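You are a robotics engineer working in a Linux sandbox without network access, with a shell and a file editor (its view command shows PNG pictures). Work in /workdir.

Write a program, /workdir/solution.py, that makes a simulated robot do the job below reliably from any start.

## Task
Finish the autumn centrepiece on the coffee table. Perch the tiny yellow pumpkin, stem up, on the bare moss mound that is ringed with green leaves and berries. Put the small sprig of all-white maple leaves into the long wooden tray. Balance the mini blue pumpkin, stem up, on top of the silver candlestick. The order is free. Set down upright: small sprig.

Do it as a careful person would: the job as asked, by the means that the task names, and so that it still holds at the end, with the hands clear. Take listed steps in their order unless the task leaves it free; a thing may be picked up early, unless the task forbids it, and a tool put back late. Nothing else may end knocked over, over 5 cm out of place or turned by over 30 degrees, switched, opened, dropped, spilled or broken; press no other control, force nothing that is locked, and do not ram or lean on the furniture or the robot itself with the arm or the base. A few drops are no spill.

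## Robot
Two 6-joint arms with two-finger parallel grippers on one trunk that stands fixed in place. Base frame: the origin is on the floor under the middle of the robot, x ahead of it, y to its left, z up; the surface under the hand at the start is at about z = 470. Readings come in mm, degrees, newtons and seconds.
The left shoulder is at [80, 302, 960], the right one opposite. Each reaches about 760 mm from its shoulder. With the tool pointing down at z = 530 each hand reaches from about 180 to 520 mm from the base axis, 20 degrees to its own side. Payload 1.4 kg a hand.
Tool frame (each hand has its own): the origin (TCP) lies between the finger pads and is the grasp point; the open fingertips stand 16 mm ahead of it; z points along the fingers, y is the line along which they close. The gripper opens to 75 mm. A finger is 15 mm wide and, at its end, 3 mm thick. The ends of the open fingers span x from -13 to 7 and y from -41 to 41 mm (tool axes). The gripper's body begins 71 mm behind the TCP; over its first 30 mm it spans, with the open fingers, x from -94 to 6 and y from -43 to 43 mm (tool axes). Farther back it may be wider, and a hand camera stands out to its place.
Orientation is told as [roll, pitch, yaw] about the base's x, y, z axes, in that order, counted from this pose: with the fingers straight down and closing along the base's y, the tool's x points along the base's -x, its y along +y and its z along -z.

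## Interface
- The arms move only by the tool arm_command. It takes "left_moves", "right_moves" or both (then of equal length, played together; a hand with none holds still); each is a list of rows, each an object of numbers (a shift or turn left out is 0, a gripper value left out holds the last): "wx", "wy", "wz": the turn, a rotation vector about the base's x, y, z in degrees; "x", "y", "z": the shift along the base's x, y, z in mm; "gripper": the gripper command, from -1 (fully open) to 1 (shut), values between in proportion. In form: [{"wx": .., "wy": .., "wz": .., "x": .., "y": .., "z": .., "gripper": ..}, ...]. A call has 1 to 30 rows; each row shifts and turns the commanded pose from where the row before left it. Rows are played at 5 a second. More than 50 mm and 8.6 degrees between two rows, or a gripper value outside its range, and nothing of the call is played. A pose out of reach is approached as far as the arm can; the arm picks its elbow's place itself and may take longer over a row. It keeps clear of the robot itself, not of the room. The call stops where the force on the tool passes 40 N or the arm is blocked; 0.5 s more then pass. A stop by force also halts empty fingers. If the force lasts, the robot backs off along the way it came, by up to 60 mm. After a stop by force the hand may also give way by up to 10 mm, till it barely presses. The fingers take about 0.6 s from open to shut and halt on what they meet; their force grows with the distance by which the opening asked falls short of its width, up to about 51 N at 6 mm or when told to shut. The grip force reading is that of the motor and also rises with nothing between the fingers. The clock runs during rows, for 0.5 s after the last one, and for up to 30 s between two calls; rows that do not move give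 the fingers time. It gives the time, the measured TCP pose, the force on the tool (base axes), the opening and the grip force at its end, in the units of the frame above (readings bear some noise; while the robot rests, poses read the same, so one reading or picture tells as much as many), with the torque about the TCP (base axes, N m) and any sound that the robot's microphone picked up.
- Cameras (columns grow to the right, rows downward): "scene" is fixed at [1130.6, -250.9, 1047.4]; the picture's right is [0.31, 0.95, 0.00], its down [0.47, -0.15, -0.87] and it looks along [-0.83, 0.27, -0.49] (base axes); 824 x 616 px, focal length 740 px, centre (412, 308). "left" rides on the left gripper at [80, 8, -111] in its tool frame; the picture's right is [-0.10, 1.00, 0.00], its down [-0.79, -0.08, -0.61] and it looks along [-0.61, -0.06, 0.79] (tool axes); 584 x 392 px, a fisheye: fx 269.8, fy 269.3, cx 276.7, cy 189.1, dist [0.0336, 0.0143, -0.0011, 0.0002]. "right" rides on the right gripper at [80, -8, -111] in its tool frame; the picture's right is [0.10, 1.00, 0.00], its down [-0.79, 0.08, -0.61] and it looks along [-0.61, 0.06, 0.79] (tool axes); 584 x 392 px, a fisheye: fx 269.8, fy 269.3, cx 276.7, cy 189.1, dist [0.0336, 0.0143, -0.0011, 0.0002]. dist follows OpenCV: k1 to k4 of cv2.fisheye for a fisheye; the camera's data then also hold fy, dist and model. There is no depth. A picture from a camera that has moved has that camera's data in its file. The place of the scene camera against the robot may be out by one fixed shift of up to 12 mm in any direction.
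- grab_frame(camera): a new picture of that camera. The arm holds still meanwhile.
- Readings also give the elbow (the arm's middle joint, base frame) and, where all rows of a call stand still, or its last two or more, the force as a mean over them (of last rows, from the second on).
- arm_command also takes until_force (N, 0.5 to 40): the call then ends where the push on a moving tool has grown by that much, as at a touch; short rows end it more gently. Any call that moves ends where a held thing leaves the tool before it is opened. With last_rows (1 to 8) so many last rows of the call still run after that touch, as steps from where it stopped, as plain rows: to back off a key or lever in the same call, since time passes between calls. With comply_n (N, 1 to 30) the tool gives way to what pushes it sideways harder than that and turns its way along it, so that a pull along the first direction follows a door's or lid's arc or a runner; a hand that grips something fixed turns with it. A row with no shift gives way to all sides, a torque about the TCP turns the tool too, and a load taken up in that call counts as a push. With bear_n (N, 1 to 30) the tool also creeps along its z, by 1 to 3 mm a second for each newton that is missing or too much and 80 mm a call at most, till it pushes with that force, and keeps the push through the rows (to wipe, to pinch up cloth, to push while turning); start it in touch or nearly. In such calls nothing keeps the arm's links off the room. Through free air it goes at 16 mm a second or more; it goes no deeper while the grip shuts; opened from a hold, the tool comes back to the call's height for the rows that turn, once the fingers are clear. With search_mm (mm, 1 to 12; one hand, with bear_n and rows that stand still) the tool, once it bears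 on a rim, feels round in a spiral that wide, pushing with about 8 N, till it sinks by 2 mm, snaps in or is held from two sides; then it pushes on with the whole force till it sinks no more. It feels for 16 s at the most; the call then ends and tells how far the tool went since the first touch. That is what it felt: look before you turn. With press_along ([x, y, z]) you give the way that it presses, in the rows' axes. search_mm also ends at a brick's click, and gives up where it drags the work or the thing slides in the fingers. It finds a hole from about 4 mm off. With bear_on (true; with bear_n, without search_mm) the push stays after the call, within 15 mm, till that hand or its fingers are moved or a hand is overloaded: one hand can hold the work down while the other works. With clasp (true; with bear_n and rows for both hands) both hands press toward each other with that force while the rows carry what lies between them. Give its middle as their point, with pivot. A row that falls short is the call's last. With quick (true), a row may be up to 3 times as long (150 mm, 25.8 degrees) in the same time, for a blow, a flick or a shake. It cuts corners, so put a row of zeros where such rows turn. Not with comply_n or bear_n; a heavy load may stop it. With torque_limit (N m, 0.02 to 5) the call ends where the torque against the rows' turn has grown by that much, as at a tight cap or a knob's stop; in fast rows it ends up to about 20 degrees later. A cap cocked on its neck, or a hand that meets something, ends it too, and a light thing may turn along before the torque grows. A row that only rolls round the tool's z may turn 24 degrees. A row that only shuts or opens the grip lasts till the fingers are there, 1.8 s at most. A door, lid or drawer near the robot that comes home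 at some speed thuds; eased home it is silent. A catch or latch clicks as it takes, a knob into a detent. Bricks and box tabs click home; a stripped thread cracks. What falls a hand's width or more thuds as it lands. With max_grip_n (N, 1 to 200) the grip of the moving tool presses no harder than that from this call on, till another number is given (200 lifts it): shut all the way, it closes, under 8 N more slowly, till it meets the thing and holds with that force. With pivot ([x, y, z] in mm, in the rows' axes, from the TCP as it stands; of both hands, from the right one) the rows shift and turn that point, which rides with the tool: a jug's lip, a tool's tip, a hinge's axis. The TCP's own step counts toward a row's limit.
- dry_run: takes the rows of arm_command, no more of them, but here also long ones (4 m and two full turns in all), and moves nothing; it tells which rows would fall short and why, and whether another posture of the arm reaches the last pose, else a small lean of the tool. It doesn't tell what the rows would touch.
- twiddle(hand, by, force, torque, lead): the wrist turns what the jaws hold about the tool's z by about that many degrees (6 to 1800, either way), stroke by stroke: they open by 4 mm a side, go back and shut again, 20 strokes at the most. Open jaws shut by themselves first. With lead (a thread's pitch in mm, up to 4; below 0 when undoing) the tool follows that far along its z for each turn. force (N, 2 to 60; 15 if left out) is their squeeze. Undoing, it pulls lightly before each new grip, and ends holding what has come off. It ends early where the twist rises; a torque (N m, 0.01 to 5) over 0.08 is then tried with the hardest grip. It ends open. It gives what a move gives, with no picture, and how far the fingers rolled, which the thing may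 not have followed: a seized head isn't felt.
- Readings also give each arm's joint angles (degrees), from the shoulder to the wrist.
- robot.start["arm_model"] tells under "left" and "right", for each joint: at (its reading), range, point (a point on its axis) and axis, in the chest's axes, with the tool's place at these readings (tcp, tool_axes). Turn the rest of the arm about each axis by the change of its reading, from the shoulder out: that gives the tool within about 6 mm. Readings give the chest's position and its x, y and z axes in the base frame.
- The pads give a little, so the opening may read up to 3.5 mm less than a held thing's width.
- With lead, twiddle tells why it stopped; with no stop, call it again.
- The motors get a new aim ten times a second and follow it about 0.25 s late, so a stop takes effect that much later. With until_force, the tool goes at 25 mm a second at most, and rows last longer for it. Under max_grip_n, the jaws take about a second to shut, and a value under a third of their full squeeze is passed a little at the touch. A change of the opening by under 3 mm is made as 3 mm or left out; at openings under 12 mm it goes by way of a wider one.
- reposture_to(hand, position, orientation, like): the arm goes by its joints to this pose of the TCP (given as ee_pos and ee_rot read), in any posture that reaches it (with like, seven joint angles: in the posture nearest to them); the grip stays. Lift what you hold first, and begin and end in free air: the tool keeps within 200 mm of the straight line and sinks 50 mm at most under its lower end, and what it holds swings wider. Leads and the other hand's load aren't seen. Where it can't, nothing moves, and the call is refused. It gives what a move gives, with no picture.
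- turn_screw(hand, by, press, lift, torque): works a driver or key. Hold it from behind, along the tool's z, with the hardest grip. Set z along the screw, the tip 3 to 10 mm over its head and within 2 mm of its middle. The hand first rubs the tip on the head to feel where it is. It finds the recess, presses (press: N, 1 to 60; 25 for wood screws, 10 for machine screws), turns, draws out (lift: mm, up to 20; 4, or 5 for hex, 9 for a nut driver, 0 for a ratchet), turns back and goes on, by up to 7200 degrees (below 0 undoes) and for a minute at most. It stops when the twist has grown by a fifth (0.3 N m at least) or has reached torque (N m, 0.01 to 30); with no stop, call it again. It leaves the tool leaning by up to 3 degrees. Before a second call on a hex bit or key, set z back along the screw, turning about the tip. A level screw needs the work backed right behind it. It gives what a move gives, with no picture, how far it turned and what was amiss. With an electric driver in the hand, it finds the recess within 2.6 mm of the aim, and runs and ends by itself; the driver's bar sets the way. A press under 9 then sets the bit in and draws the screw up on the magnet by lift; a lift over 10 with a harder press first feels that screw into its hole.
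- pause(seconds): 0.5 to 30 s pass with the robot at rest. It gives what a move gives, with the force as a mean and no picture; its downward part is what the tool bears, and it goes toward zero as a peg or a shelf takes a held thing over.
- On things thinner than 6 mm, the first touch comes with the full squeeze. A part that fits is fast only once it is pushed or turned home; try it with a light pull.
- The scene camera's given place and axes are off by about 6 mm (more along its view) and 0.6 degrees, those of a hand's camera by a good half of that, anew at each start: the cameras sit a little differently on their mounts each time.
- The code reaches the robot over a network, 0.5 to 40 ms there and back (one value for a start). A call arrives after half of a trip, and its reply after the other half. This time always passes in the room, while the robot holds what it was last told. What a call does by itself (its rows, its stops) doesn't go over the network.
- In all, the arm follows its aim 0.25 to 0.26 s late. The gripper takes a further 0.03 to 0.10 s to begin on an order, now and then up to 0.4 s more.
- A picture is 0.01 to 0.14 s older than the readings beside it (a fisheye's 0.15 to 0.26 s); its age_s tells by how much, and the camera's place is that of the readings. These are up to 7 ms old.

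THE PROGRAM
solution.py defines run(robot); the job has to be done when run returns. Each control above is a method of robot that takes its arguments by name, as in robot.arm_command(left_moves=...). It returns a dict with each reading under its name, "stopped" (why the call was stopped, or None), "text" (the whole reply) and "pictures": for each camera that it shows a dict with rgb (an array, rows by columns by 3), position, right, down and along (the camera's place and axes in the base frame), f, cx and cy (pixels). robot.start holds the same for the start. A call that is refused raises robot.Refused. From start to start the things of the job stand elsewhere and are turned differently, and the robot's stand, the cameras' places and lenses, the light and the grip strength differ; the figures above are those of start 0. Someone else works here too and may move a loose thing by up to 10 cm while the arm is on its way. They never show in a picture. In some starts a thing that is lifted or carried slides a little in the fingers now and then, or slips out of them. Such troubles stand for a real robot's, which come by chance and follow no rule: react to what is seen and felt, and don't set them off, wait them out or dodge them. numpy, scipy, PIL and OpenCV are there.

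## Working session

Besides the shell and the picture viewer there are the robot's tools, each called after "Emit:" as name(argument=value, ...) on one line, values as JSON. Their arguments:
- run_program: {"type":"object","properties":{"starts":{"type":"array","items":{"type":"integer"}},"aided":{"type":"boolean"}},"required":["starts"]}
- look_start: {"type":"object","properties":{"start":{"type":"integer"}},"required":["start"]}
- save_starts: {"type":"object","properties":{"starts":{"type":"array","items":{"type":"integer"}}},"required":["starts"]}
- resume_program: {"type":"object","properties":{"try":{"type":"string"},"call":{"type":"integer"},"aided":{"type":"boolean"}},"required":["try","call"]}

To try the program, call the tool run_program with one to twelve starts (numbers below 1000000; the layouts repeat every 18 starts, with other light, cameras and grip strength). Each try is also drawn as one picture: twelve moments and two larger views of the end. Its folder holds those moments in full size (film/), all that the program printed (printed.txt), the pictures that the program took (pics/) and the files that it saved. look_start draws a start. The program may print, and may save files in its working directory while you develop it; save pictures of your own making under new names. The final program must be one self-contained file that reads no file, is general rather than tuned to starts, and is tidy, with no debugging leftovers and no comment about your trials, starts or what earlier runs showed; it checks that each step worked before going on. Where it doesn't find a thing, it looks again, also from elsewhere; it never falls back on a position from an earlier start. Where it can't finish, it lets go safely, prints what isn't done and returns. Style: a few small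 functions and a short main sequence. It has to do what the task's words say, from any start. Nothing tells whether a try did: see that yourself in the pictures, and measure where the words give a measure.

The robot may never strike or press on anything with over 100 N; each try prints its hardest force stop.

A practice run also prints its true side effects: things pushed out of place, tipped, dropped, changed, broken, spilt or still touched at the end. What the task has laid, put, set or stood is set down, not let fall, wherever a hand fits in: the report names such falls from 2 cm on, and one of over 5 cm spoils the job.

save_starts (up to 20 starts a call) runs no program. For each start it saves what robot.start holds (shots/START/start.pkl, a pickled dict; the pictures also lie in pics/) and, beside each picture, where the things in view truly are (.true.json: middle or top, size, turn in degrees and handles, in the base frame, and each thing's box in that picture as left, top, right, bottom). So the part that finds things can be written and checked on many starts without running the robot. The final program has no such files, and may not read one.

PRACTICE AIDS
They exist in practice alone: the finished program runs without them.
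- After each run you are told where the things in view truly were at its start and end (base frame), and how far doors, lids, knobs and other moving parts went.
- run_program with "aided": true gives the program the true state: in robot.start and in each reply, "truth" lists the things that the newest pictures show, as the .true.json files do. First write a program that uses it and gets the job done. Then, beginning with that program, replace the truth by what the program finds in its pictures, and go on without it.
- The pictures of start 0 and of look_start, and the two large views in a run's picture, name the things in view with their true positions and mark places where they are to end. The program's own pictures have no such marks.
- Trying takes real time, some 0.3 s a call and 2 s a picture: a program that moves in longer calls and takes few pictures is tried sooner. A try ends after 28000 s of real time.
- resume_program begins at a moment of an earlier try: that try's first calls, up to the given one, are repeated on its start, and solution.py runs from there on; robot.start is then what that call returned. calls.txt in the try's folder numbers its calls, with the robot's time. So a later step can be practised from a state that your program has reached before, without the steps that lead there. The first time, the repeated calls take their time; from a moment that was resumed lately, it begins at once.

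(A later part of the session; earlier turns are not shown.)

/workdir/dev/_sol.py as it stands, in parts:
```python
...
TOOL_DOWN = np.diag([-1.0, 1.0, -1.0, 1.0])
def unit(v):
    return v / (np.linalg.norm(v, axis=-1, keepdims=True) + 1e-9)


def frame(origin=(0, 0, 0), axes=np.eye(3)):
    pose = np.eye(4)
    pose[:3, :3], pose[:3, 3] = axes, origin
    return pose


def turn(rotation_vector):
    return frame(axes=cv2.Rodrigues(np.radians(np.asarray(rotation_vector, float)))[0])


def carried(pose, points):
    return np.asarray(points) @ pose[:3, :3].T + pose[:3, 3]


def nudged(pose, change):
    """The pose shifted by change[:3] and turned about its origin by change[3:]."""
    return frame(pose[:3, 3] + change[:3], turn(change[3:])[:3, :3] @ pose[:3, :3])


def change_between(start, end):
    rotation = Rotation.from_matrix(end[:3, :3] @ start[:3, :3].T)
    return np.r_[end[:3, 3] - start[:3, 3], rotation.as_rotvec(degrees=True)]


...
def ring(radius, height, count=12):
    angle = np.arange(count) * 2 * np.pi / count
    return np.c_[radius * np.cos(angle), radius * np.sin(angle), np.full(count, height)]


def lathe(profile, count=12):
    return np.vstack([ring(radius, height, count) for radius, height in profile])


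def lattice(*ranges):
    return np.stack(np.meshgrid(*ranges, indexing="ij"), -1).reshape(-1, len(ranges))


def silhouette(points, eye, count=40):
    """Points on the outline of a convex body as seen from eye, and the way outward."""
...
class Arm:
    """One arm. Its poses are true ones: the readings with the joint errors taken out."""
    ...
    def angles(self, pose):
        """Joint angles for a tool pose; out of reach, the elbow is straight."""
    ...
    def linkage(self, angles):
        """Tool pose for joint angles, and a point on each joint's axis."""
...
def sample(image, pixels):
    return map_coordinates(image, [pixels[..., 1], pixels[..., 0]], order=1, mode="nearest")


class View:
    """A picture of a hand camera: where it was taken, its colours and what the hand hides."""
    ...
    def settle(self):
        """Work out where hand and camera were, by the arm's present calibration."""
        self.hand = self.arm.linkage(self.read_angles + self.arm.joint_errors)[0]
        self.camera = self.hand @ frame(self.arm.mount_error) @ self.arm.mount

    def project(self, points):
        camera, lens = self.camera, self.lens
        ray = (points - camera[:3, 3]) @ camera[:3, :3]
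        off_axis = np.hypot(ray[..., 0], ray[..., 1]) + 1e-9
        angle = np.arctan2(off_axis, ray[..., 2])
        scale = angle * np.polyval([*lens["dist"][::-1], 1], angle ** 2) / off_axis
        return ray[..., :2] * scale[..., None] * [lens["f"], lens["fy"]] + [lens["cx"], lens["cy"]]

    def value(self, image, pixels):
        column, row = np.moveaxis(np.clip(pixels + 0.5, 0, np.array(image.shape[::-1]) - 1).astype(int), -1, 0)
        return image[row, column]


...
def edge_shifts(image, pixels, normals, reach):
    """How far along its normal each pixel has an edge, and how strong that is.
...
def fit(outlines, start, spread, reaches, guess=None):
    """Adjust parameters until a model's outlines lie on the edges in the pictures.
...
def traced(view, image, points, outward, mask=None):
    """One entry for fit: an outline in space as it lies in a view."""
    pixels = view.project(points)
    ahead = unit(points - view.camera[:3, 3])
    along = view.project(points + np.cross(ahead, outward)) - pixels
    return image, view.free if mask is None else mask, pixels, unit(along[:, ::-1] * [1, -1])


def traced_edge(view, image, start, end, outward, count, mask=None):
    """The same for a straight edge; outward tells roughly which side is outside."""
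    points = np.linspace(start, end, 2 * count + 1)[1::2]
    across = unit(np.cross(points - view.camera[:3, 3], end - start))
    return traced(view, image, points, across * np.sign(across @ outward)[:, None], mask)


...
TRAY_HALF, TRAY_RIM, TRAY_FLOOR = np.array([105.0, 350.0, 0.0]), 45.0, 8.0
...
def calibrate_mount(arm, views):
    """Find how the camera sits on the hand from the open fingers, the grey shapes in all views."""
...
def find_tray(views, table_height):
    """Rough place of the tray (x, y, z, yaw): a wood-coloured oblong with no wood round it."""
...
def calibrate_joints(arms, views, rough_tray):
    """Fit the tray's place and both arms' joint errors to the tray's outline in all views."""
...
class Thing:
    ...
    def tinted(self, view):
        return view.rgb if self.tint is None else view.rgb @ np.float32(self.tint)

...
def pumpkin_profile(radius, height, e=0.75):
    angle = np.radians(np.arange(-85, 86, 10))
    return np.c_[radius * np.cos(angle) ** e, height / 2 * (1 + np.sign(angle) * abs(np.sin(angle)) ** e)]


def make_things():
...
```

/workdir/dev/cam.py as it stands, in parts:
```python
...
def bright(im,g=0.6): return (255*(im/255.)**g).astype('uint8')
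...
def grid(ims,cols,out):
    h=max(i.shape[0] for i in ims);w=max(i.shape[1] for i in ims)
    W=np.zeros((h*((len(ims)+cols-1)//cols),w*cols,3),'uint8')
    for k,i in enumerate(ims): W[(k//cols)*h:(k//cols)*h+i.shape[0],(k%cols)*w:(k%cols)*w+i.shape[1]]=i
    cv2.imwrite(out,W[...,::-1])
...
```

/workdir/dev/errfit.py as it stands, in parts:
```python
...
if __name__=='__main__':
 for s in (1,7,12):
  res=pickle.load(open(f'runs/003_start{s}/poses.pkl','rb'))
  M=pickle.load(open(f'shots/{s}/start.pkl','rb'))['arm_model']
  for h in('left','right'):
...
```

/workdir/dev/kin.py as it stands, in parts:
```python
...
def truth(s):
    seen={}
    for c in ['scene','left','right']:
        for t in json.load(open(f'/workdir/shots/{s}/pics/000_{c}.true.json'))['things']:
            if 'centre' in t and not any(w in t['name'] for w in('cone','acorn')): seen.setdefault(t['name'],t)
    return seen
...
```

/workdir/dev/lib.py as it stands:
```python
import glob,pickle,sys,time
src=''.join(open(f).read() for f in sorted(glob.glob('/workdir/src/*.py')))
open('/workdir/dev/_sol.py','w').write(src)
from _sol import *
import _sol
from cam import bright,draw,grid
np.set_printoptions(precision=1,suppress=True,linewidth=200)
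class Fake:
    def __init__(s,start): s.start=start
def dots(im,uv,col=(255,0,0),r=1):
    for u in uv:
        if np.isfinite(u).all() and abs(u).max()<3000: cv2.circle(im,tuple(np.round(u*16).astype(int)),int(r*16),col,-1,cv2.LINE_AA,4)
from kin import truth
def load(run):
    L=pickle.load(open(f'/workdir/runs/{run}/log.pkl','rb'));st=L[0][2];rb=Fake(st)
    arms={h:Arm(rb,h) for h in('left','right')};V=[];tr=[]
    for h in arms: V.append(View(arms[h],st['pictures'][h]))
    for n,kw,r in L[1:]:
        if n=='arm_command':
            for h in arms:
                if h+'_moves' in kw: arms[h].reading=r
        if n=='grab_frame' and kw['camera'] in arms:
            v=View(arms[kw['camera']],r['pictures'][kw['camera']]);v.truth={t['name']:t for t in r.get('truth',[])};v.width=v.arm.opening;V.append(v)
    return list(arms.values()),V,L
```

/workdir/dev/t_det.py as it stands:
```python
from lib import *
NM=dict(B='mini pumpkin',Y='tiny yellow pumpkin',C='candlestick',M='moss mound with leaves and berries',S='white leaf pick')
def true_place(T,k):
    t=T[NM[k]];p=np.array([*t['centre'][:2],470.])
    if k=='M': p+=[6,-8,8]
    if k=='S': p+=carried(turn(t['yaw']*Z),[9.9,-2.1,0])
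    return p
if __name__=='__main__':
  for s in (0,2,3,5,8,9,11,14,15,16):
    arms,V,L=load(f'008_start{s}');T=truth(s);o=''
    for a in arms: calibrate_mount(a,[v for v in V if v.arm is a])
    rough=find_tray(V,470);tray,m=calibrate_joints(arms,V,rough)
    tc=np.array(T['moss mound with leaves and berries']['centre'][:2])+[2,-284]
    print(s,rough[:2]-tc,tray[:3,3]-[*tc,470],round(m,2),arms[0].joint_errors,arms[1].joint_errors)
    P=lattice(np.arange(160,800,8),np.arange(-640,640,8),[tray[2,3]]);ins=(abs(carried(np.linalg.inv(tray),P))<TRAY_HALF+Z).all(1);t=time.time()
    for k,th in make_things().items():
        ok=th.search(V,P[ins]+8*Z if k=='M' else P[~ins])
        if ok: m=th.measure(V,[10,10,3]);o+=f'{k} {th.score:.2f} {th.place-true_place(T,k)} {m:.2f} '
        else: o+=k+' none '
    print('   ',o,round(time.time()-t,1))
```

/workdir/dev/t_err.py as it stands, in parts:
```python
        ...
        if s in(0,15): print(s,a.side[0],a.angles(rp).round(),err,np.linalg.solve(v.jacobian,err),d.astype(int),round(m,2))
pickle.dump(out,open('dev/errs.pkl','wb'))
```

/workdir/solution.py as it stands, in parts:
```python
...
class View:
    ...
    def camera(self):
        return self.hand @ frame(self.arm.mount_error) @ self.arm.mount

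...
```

View /workdir/start0/pics/000_left.png

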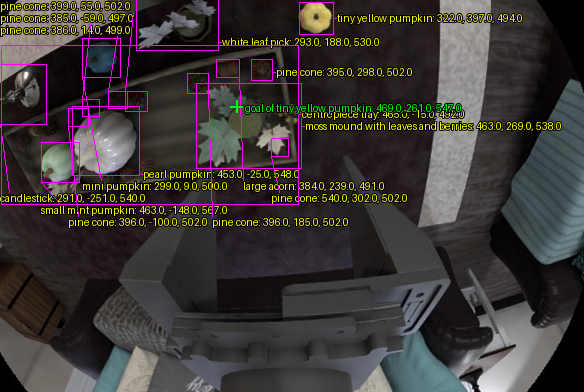

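```bash
cd /workdir; cat > dev/t.py <<'E'
from lib import *
from t_det import *
ims=[]
for s,e in ((9,[3.9,-0.6,-3.,-1.7,-2.,-0.6,0.6,-1.3,1.5,0.7,0.3,1.9]),(14,[-0.6,1.9,-3.6,-1.2,-0.5,-0.2,3.8,1.7,2.4,0.7,0.8,0.7])):
    arms,V,L=load(f'008_start{s}');T=truth(s)
    for a,x in zip(arms,np.reshape(e,(2,6))):
        calibrate_mount(a,[v for v in V if v.arm is a]);u=frame([350,200*a.sign,800])@TOOL_DOWN;a.joint_errors=a.angles(nudged(u,x))-a.angles(u)
    tc=np.array(T['moss mound with leaves and berries']['centre'][:2])+[2,-284];TT=frame([*tc,470]);c=true_place(T,'M');C=[]
    for v in V:
        v.settle();u=v.project(c+50*Z);d=np.linalg.norm(v.camera[:3,3]-c)
        if 35<u[1]<300 and 70<u[0]<530 and v.value(v.free,u): C.append((d,v,u))
    C.sort(key=lambda t:t[0])
    for d,v,u in (C+C)[:4]:
        r=int(270*125/d);u=u.round();k=440/(2*r+1);im=cv2.resize(cv2.getRectSubPix(bright(v.lens['rgb']),(2*r+1,2*r+1),tuple(u)),(440,440),interpolation=cv2.INTER_CUBIC)
        f=lambda P:(v.project(P)-u+r+.5)*k-.5
        dots(im,f(ring(27,69,24)+c),(255,0,0),1.2);dots(im,f(ring(27,60,24)+c),(0,255,255),1.2)
        for z,col in((0,(0,255,0)),(45,(255,255,0))): dots(im,f(carried(TT,np.vstack([lattice([-105,105],np.arange(0,351,10),[z]),lattice(np.arange(-105,106,10),[350],[z])]))),col,1)
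        ims.append(im)
grid(ims,4,'pics/m.png')
E
python dev/t.py
```

```text
(no output)
```

View /workdir/pics/m.png

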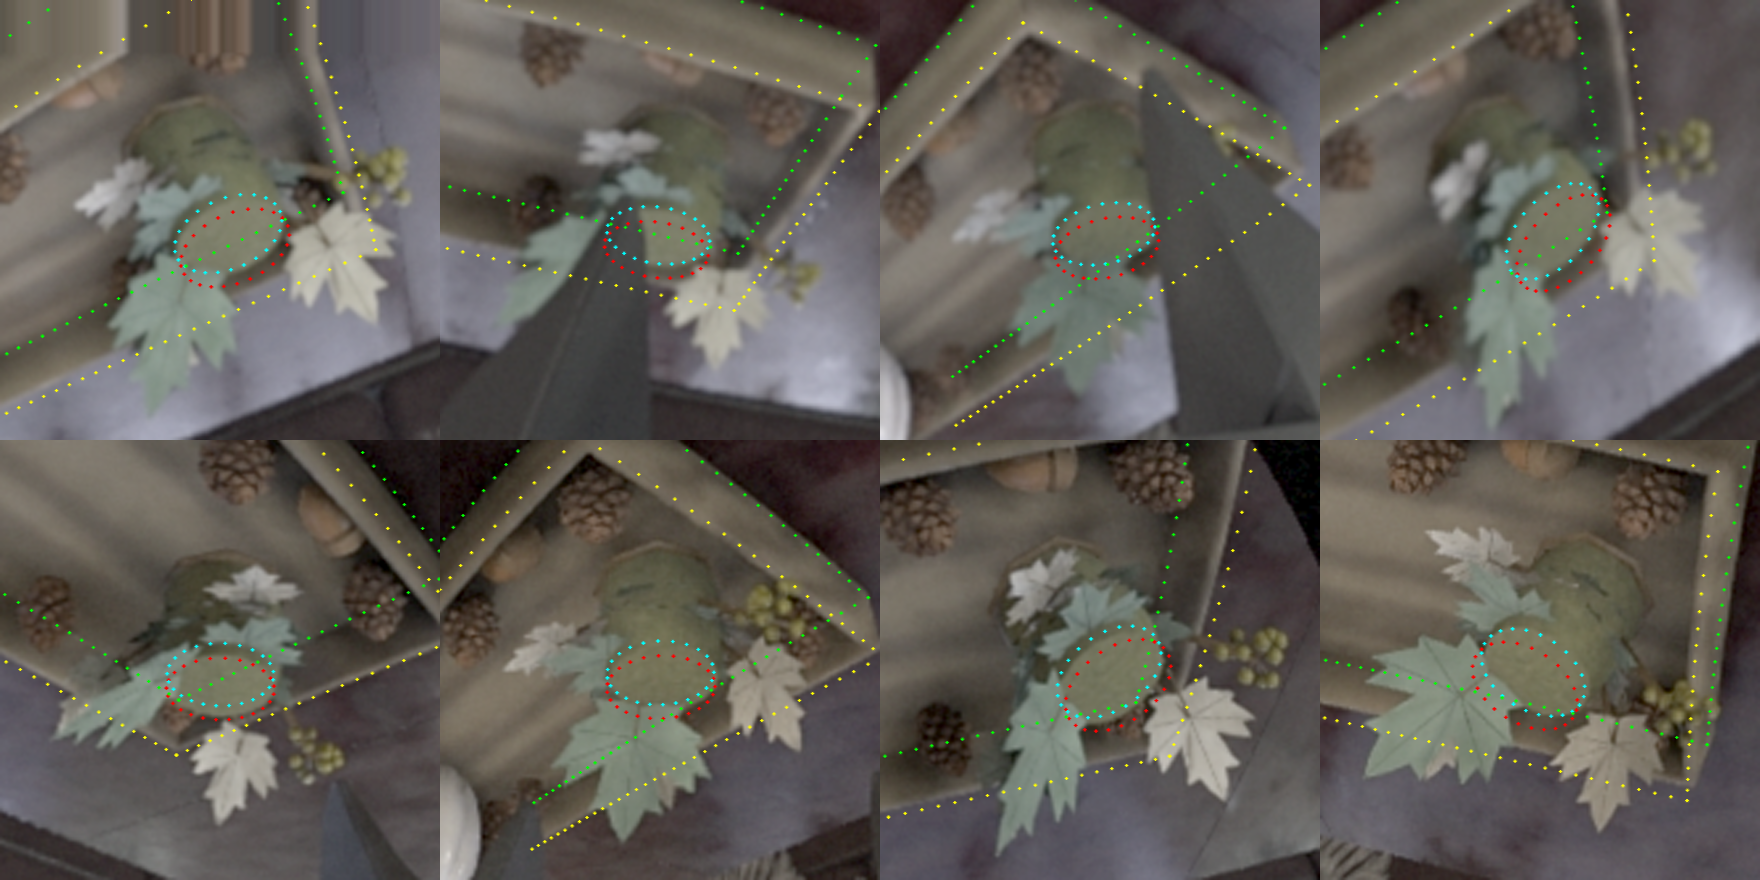

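```bash
cd /workdir; cat > dev/t.py <<'E'
from lib import *
from scipy.optimize import least_squares
D=pickle.load(open('dev/errs.pkl','rb'));st=pickle.load(open('shots/0/start.pkl','rb'));A={h:Arm(Fake(st),h) for h in('left','right')}
G={}
for i,d in enumerate(D):
    d['k']=0 if i%14<2 else (i%14-2)%6+1
    if d['m']>.8: G.setdefault((d['s'],d['side']),[]).append(d)
    d['W']=np.linalg.cholesky(np.linalg.inv(np.linalg.inv(d['info']/4+np.eye(6)*1e-4)+np.diag([.5]*3+[.02]*3))).T
def res(d,e): return change_between(A[d['side']].linkage(d['q']+e)[0],nudged(d['pose'],d['err']))
R={}
for k,g in G.items():
    f=lambda x: np.concatenate([d['W']@res(d,x) for d in g]+[x/5])
    x=least_squares(f,np.zeros(6),loss='soft_l1',f_scale=2).x
    for d in g:
        r=res(d,x);M=turn(-d['q'][0]*Z)[:3,:3];sg=1 if k[1]=='left' else -1
        R.setdefault(d['k'],[]).append(np.r_[M@r[:3]*[1,sg,1],M@r[3:]*[sg,1,sg]])
np.set_printoptions(precision=2)
for k in sorted(R):
    d=[d for d in D if d['k']==k][2];print(k,d['q'].round(),d['dir'],np.median(R[k],0),np.std(R[k],0))
E
python dev/t.py
```

```text
0 [-33.  45.  66.  54.   0. -32.] [0. 0. 0. 0. 0. 0.] [-0.49 -1.14 -0.41  0.18 -0.12 -0.04] [1.84 2.01 3.07 0.48 0.28 0.09]
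1 [26. 45. 91. 42.  0.  1.] [ 1.  0.  1. -1.  0.  1.] [ 1.33 -2.11 -0.39 -0.45 -0.59  0.03] [2.7  4.47 3.93 0.38 0.41 0.31]
2 [-16.  46.  96.  36.  -1.  -5.] [-1.  0.  1. -1.  0. -1.] [ 1.66  1.03 -0.06  0.32 -0.52  0.13] [1.55 1.96 2.08 0.26 0.29 0.1 ]
3 [-45.  58.  63.  45.  -0. -10.] [-1.  1. -1.  1.  0. -1.] [-2.55  0.13 -2.38  0.61  0.04  0.07] [3.43 4.2  2.11 0.41 0.6  0.23]
4 [-20.  50.  93.  -5. -10.  18.] [ 1. -1.  1. -1. -1.  1.] [-3.87 -0.43  0.01  0.36  0.27 -0.18] [2.01 3.14 2.12 0.43 0.35 0.3 ]
5 [ 5. 54. 80. 25. -8. 55.] [ 1.  1. -1.  1. -1.  1.] [-0.59 -1.29  0.78 -0.36 -0.13 -0.22] [2.55 3.69 2.5  0.35 0.51 0.18]
6 [-16.  48.  97.   8.  14. -45.] [-1. -1.  1. -1.  1. -1.] [-2.23 -0.45  0.46  0.06 -0.05  0.02] [2.11 3.38 2.91 0.38 0.51 0.28]
```

```bash
cd /workdir; cat > dev/t_obs.py <<'E'
from lib import *
from t_det import *
out=[]
for s in (0,2,3,5,8,9,11,14,15,16):
    arms,V,L=load(f'008_start{s}');T=truth(s)
    for a in arms: calibrate_mount(a,[v for v in V if v.arm is a])
    tray,m=calibrate_joints(arms,V,find_tray(V,470))
    tc=np.array(T['moss mound with leaves and berries']['centre'][:2])+[2,-284];TT=frame([*tc,470]);TH=make_things()
    TH['B'].bodies=[lathe(pumpkin_profile(29,47),60)];TH['Y'].bodies=[lathe(pumpkin_profile(25.3,40),60)]
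    for i,v in enumerate(V):
        c0=frame([*(tc-tray[:2,3]),0])@v.camera;I={k:TH[k].tinted(v) for k in 'BYCM'};I['T']=v.rgb@np.float32([-.3,1.6,-1])
        def pts():
            eye=v.camera[:3,3];P=[]
            for out_, along, count in [(X, Y, 30), (-X, Y, 30), (Y, X, 10), (-Y, X, 10)]:
                f=(eye-TT[:3,3]-out_*TRAY_HALF)@out_>0;mid=out_*TRAY_HALF+(0 if f else 45)*Z;a,b=carried(TT,[mid-along*TRAY_HALF,mid+along*TRAY_HALF])
                P.append(('foot' if f else 'rim',np.linspace(a,b,2*count+1)[1::2],np.tile(out_,(count,1)),traced_edge(v,I['T'],a,b,out_+(-Z if f else Z),count)))
            for k in 'BYCM':
                for j,b in enumerate(TH[k].bodies):
                    p,o=silhouette(b+true_place(T,k),eye,20);P.append((k+str(j),p,unit((p-true_place(T,k))*[1,1,0]),traced(v,I[k],p,o)))
            return P
        def outl(x):
            v.camera=nudged(c0,x);return [p[3] for p in pts() if p[0]!='M0']
        x,m=fit(outl,np.zeros(6),[10,10,10,2,2,2],(12,9,6,4,3));outl(x);O=[]
        for name,p,o,(im,mask,px,n) in pts():
            sh,stg=edge_shifts(im,px,n,5 if name!='M0' else 8);ok=(sample(mask,px)>0)&(abs(sh)<(3.5 if name!='M0' else 7))&(stg>.04)
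            O+=[(name,p[j],o[j],px[j]+sh[j]*n[j],n[j]) for j in np.where(ok)[0]]
        if m>.7: out.append(dict(s=s,side=v.arm.side,q=v.read_angles,mount=frame(v.arm.mount_error)@v.arm.mount,e=v.arm.joint_errors,lens={k:w for k,w in v.lens.items() if k!='rgb'},name=np.array([o[0] for o in O]),**{k:np.array([o[j] for o in O]) for j,k in((1,'P'),(2,'out'),(3,'px'),(4,'n'))}))
pickle.dump(out,open('dev/obs.pkl','wb'));print(len(out))
E
python dev/t_obs.py; cat > dev/t_glob.py <<'E'
from lib import *
D=pickle.load(open('dev/obs.pkl','rb'));st=pickle.load(open('shots/0/start.pkl','rb'));A={h:Arm(Fake(st),h) for h in('left','right')}
keys=sorted({(d['s'],d['side']) for d in D});NS=['foot','rim','B0','Y0','C0','C1','M0']
for d in D:
    a=A[d['side']];p,pts=a.linkage(d['q']);ms=[(.5*(pts[1]+pts[2]),1.2,1),(pts[2]*.5+pts[3]*.5,1.0,2),(pts[3]*.6+pts[4]*.4,.6,3),(pts[5]+p[:3,:3]@[10,0,40],.7,5)]
    ax=[(turn(change_between(p,a.linkage(d['q']+e*.1)[0])[3:]*0)[:3,:3]@change_between(p,a.linkage(d['q']+e*.1)[0])[3:])/.1 for e in np.eye(6)]
    d['tau']=np.array([sum(np.cross((c-pts[j])/1000,[0,0,-9.8*w])@ax[j] for c,w,k in ms if k>=j) for j in range(6)])-[0,8.6,3.2,0,0,0]
    d['id']=np.array([NS.index(n) for n in d['name']])
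sh=['z'+n for n in NS]+['r'+n for n in NS]+'sag2 sag4 sag5 sag6 play5 play6 f cx cy mx my mz mrx mry mrz basepitch'.split()
def res(d,e,g):
    a=A[d['side']];q=d['q']+e[:6]+np.r_[0,g[14:18],0]*d['tau']+np.r_[0,0,0,g[18:20],0]*np.tanh(d['tau']/.05)
    v=View.__new__(View);v.lens=dict(d['lens']);v.lens['f']*=1+g[20]/100;v.lens['fy']*=1+g[20]/100;v.lens['cx']+=g[21];v.lens['cy']+=g[22]
    v.camera=frame(a.base)@turn(g[29]*Y)@frame(-a.base)@a.linkage(q)[0]@frame(g[23:26])@d['mount']@turn(g[26:29]+e[6:9])
    P=d['P']+g[d['id']][:,None]*Z+g[7+d['id']][:,None]*d['out']
    return ((v.project(P)-d['px'])*d['n']).sum(1)
def solve(free):
    E={k:np.r_[[d for d in D if (d['s'],d['side'])==k][0]['e'],0,0,0] for k in keys};g=np.zeros(len(sh));fi=[sh.index(n) for n in free]
    for it in range(10):
        N=len(keys)*9+len(fi);H=np.zeros((N,N));b=np.zeros(N);c=0;n=0
        for d in D:
            k=(d['s'],d['side']);i=keys.index(k);e=E[k];r=res(d,e,g);w=1/(1+(r/(1.5 if it>2 else 4))**2);c+=np.log(1+(r/1.5)**2).sum();n+=len(r)
            J=np.array([(res(d,e+s*.02,g)-r)/.02 for s in np.eye(9)]+[(res(d,e,g+np.eye(len(g))[j]*.02)-r)/.02 for j in fi]).T;idx=np.r_[i*9:i*9+9,len(keys)*9:N]
            H[np.ix_(idx,idx)]+=J.T*w@J/10;b[idx]-=J.T*w@r/10
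        pr=np.r_[([1/25]*6+[25]*3)*len(keys),[.01]*len(fi)];cur=np.r_[np.concatenate([E[k] for k in keys]),g[fi]]
        x=cur+np.linalg.solve(H+np.diag(pr),b-pr*cur);E={k:x[i*9:i*9+9] for i,k in enumerate(keys)};g[fi]=x[len(keys)*9:]
    u=frame([350,200,800])@TOOL_DOWN;a=A['left'];er=[change_between(u,a.linkage(a.angles(u)+E[k][:6])[0]) for k in keys if k[1]=='left']
    print(round(c/n,3),' '.join(f'{n}={g[sh.index(n)]:.2f}' for n in free),'| mean err',np.mean(er,0),np.std(er,0),flush=True)
if __name__=='__main__':
    base=['zM0','rM0','zB0','zY0','rB0','rY0','rC1']
    for ex in sys.argv[1:]: solve(base+[e for e in ex.split(',') if e])
E
python dev/t_glob.py , zfoot,zrim,rfoot,rrim f,cy,mx,mz,mrx > /tmp/a & python dev/t_glob.py sag2,sag4,sag5,sag6,play5,play6 basepitch sag2,sag4,sag5,sag6,play5,play6,zfoot,zrim,rfoot,rrim,basepitch,f >/tmp/b; wait; cat /tmp/a /tmp/b
```

```text
140
0.72 zM0=-5.03 rM0=0.13 zB0=1.26 zY0=2.54 rB0=0.06 rY0=0.12 rC1=-0.59 | mean err [ 1.4  1.1  1.7 -0.6  1.   0.5] [1.5 2.2 3.9 1.3 2.1 1.5]
0.679 zM0=-9.23 rM0=0.13 zB0=-1.27 zY0=-0.65 rB0=0.04 rY0=0.13 rC1=-0.70 zfoot=-6.41 zrim=-5.71 rfoot=-0.41 rrim=-0.52 | mean err [ 3.1  0.2 -0.4 -0.5  1.2  0.5] [1.8 2.4 3.6 1.2 2.2 1.5]
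0.555 zM0=-3.91 rM0=0.43 zB0=1.63 zY0=3.59 rB0=-0.02 rY0=0.11 rC1=-0.60 f=-0.82 cy=-0.16 mx=-3.05 mz=-7.98 mrx=-0.25 | mean err [ 3.  -0.9 -4.8 -0.4  1.   0.4] [1.8 2.3 3.7 1.3 2.1 1.5]
0.494 zM0=-4.78 rM0=0.70 zB0=-0.04 zY0=1.55 rB0=-0.05 rY0=0.08 rC1=-0.71 sag2=0.14 sag4=0.03 sag5=2.15 sag6=-28.03 play5=-0.17 play6=2.27 | mean err [-1.2  1.2  2.2 -0.7  0.3  0.3] [1.2 2.3 3.6 1.3 2.1 1.5]
0.616 zM0=-4.53 rM0=0.24 zB0=0.65 zY0=1.11 rB0=-0.05 rY0=0.15 rC1=-0.70 basepitch=-1.00 | mean err [-2.8  0.8 -5.5 -0.5  1.3  0.4] [1.5 2.4 4.  1.3 2.2 1.5]
0.405 zM0=-4.72 rM0=0.59 zB0=-0.28 zY0=0.56 rB0=-0.13 rY0=0.09 rC1=-0.80 sag2=0.08 sag4=0.10 sag5=1.26 sag6=-6.97 play5=0.06 play6=0.56 zfoot=1.17 zrim=-0.82 rfoot=-0.21 rrim=-0.53 basepitch=-0.93 f=-0.07 | mean err [-3.2  0.1 -4.  -0.5  0.9  0.3] [1.1 2.3 3.6 1.2 2.2 1.5]
```

```bash
cd /workdir; python dev/t_glob.py sag5,zfoot,zrim sag5,sag2,sag4,zfoot,zrim > /tmp/a & python dev/t_glob.py sag5,basepitch,zfoot,zrim sag5,sag6,zfoot,zrim >/tmp/b; wait; cat /tmp/a /tmp/b; python - <<'E'
import sys;sys.path.insert(0,'/workdir/dev')
from t_glob import *
for d in D[2:8]: print(d['q'].round(),d['tau'].round(2)*10, round(180-d['q'][1:4].sum()-13.76))
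E
```

```text
0.53 zM0=-9.40 rM0=0.36 zB0=-1.75 zY0=-0.79 rB0=-0.05 rY0=0.14 rC1=-0.76 sag5=1.56 zfoot=-4.26 zrim=-6.88 | mean err [ 2.9 -0.2  1.3 -0.5  1.   0.4] [1.1 2.2 3.5 1.2 2.2 1.5]
0.514 zM0=-8.28 rM0=0.44 zB0=-1.48 zY0=-0.45 rB0=-0.04 rY0=0.12 rC1=-0.75 sag5=1.52 sag2=0.08 sag4=0.03 zfoot=-3.29 zrim=-5.81 | mean err [ 1.9 -0.   1.8 -0.5  0.9  0.3] [1.1 2.2 3.3 1.3 2.2 1.5]
0.435 zM0=-6.07 rM0=0.47 zB0=-0.59 zY0=0.06 rB0=-0.14 rY0=0.14 rC1=-0.80 sag5=1.55 basepitch=-0.95 zfoot=0.28 zrim=-2.82 | mean err [-1.9 -0.1 -4.  -0.4  1.2  0.3] [1.1 2.3 3.6 1.2 2.2 1.5]
0.512 zM0=-8.72 rM0=0.38 zB0=-1.38 zY0=-0.38 rB0=-0.09 rY0=0.12 rC1=-0.78 sag5=1.62 sag6=8.20 zfoot=-3.36 zrim=-6.04 | mean err [ 2.2 -0.2  1.2 -0.6  0.8  0.4] [1.1 2.2 3.5 1.3 2.2 1.5]
[26. 45. 90. 43.  0.  1.] [ 0.  -4.3 -3.5 -2.7 -0.   0. ] -12
[-15.  46.  96.  36.  -1.  -6.] [-0.  -7.3 -7.1 -2.7  0.1  0. ] -12
[-45.  58.  63.  45.   0. -10.] [-0.  15.   5.5 -0.7  0.1 -0. ] 0
[-20.  50.  92.  -4. -10.  17.] [-0.   2.7 -0.5  4.   0.2  0. ] 28
[ 5. 55. 80. 26. -8. 55.] [ 0.   7.6  0.3  0.6 -0.2  0. ] 6
[-16.  48.  96.   8.  14. -45.] [ 0.  -2.5 -4.1  1.9 -0.2  0. ] 14
```

```bash
cd /workdir; cp dev/obs.pkl dev/obs8.pkl; python - <<'E'
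s=open('dev/t_obs.py').read()
s=s.replace("for s in (0,2,3,5,8,9,11,14,15,16):\n    arms,V,L=load(f'008_start{s}');T=truth(s)","""for s in (1,7,12):
    L=pickle.load(open(f'runs/003_start{s}/log.pkl','rb'));st=pickle.load(open(f'shots/{s}/start.pkl','rb'));AA={h:Arm(Fake(st),h) for h in('left','right')};arms=list(AA.values());T=truth(s)
    V=[View(AA[l[1]],l[4]['pictures'][l[1]]) for l in L if l[0]=='pic']""")
open('dev/t_obs3.py','w').write(s)
E
python dev/t_obs3.py;  python dev/t_glob.py zfoot,zrim sag5,zfoot,zrim sag5,sag2,sag4,play5,zfoot,zrim > /tmp/a & python dev/t_glob.py sag5,basepitch,zfoot,zrim sag5,sag6,zfoot,zrim sag5,zfoot,zrim,mx,mz,f,mrx >/tmp/b; wait; cat /tmp/a /tmp/b
```

```text
105
0.595 zM0=-6.09 rM0=-0.47 zB0=-1.62 zY0=-1.32 rB0=0.07 rY0=0.11 rC1=-0.75 zfoot=-0.33 zrim=-3.76 | mean err [ 0.5  0.8 -1.3  0.5 -0.  -0.1] [2.4 4.3 1.  1.5 1.5 2. ]
0.579 zM0=-6.70 rM0=-0.47 zB0=-1.66 zY0=-1.89 rB0=-0.02 rY0=0.15 rC1=-0.71 sag5=0.59 zfoot=-1.11 zrim=-4.25 | mean err [ 1.1  0.3 -1.4  0.4 -0.1 -0.1] [2.6 4.3 1.  1.5 1.5 2. ]
0.566 zM0=-5.59 rM0=-0.41 zB0=-1.19 zY0=-0.99 rB0=-0.01 rY0=0.14 rC1=-0.66 sag5=0.58 sag2=0.03 sag4=0.02 play5=0.08 zfoot=0.10 zrim=-3.50 | mean err [ 0.6  0.5 -1.   0.4 -0.3 -0.2] [2.4 4.2 1.  1.5 1.5 2. ]
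0.558 zM0=-6.15 rM0=-0.50 zB0=-0.98 zY0=-2.17 rB0=-0.01 rY0=0.25 rC1=-0.70 sag5=0.42 basepitch=-0.53 zfoot=-0.09 zrim=-3.46 | mean err [-0.5 -0.1 -3.5  0.5  0.3 -0.1] [2.5 4.2 1.1 1.4 1.5 2. ]
0.579 zM0=-6.77 rM0=-0.47 zB0=-1.72 zY0=-1.94 rB0=-0.02 rY0=0.14 rC1=-0.72 sag5=0.59 sag6=0.27 zfoot=-1.21 zrim=-4.30 | mean err [ 1.   0.3 -1.4  0.4 -0.1 -0.1] [2.5 4.3 1.  1.4 1.5 2. ]
0.569 zM0=-6.28 rM0=-0.42 zB0=-1.28 zY0=-1.46 rB0=-0.02 rY0=0.13 rC1=-0.70 sag5=0.33 zfoot=-1.12 zrim=-4.14 mx=-0.20 mz=-4.82 f=0.36 mrx=0.04 | mean err [ 1.7  0.2 -3.6  0.5 -0.  -0.2] [2.5 4.5 1.  1.4 1.5 2. ]
```

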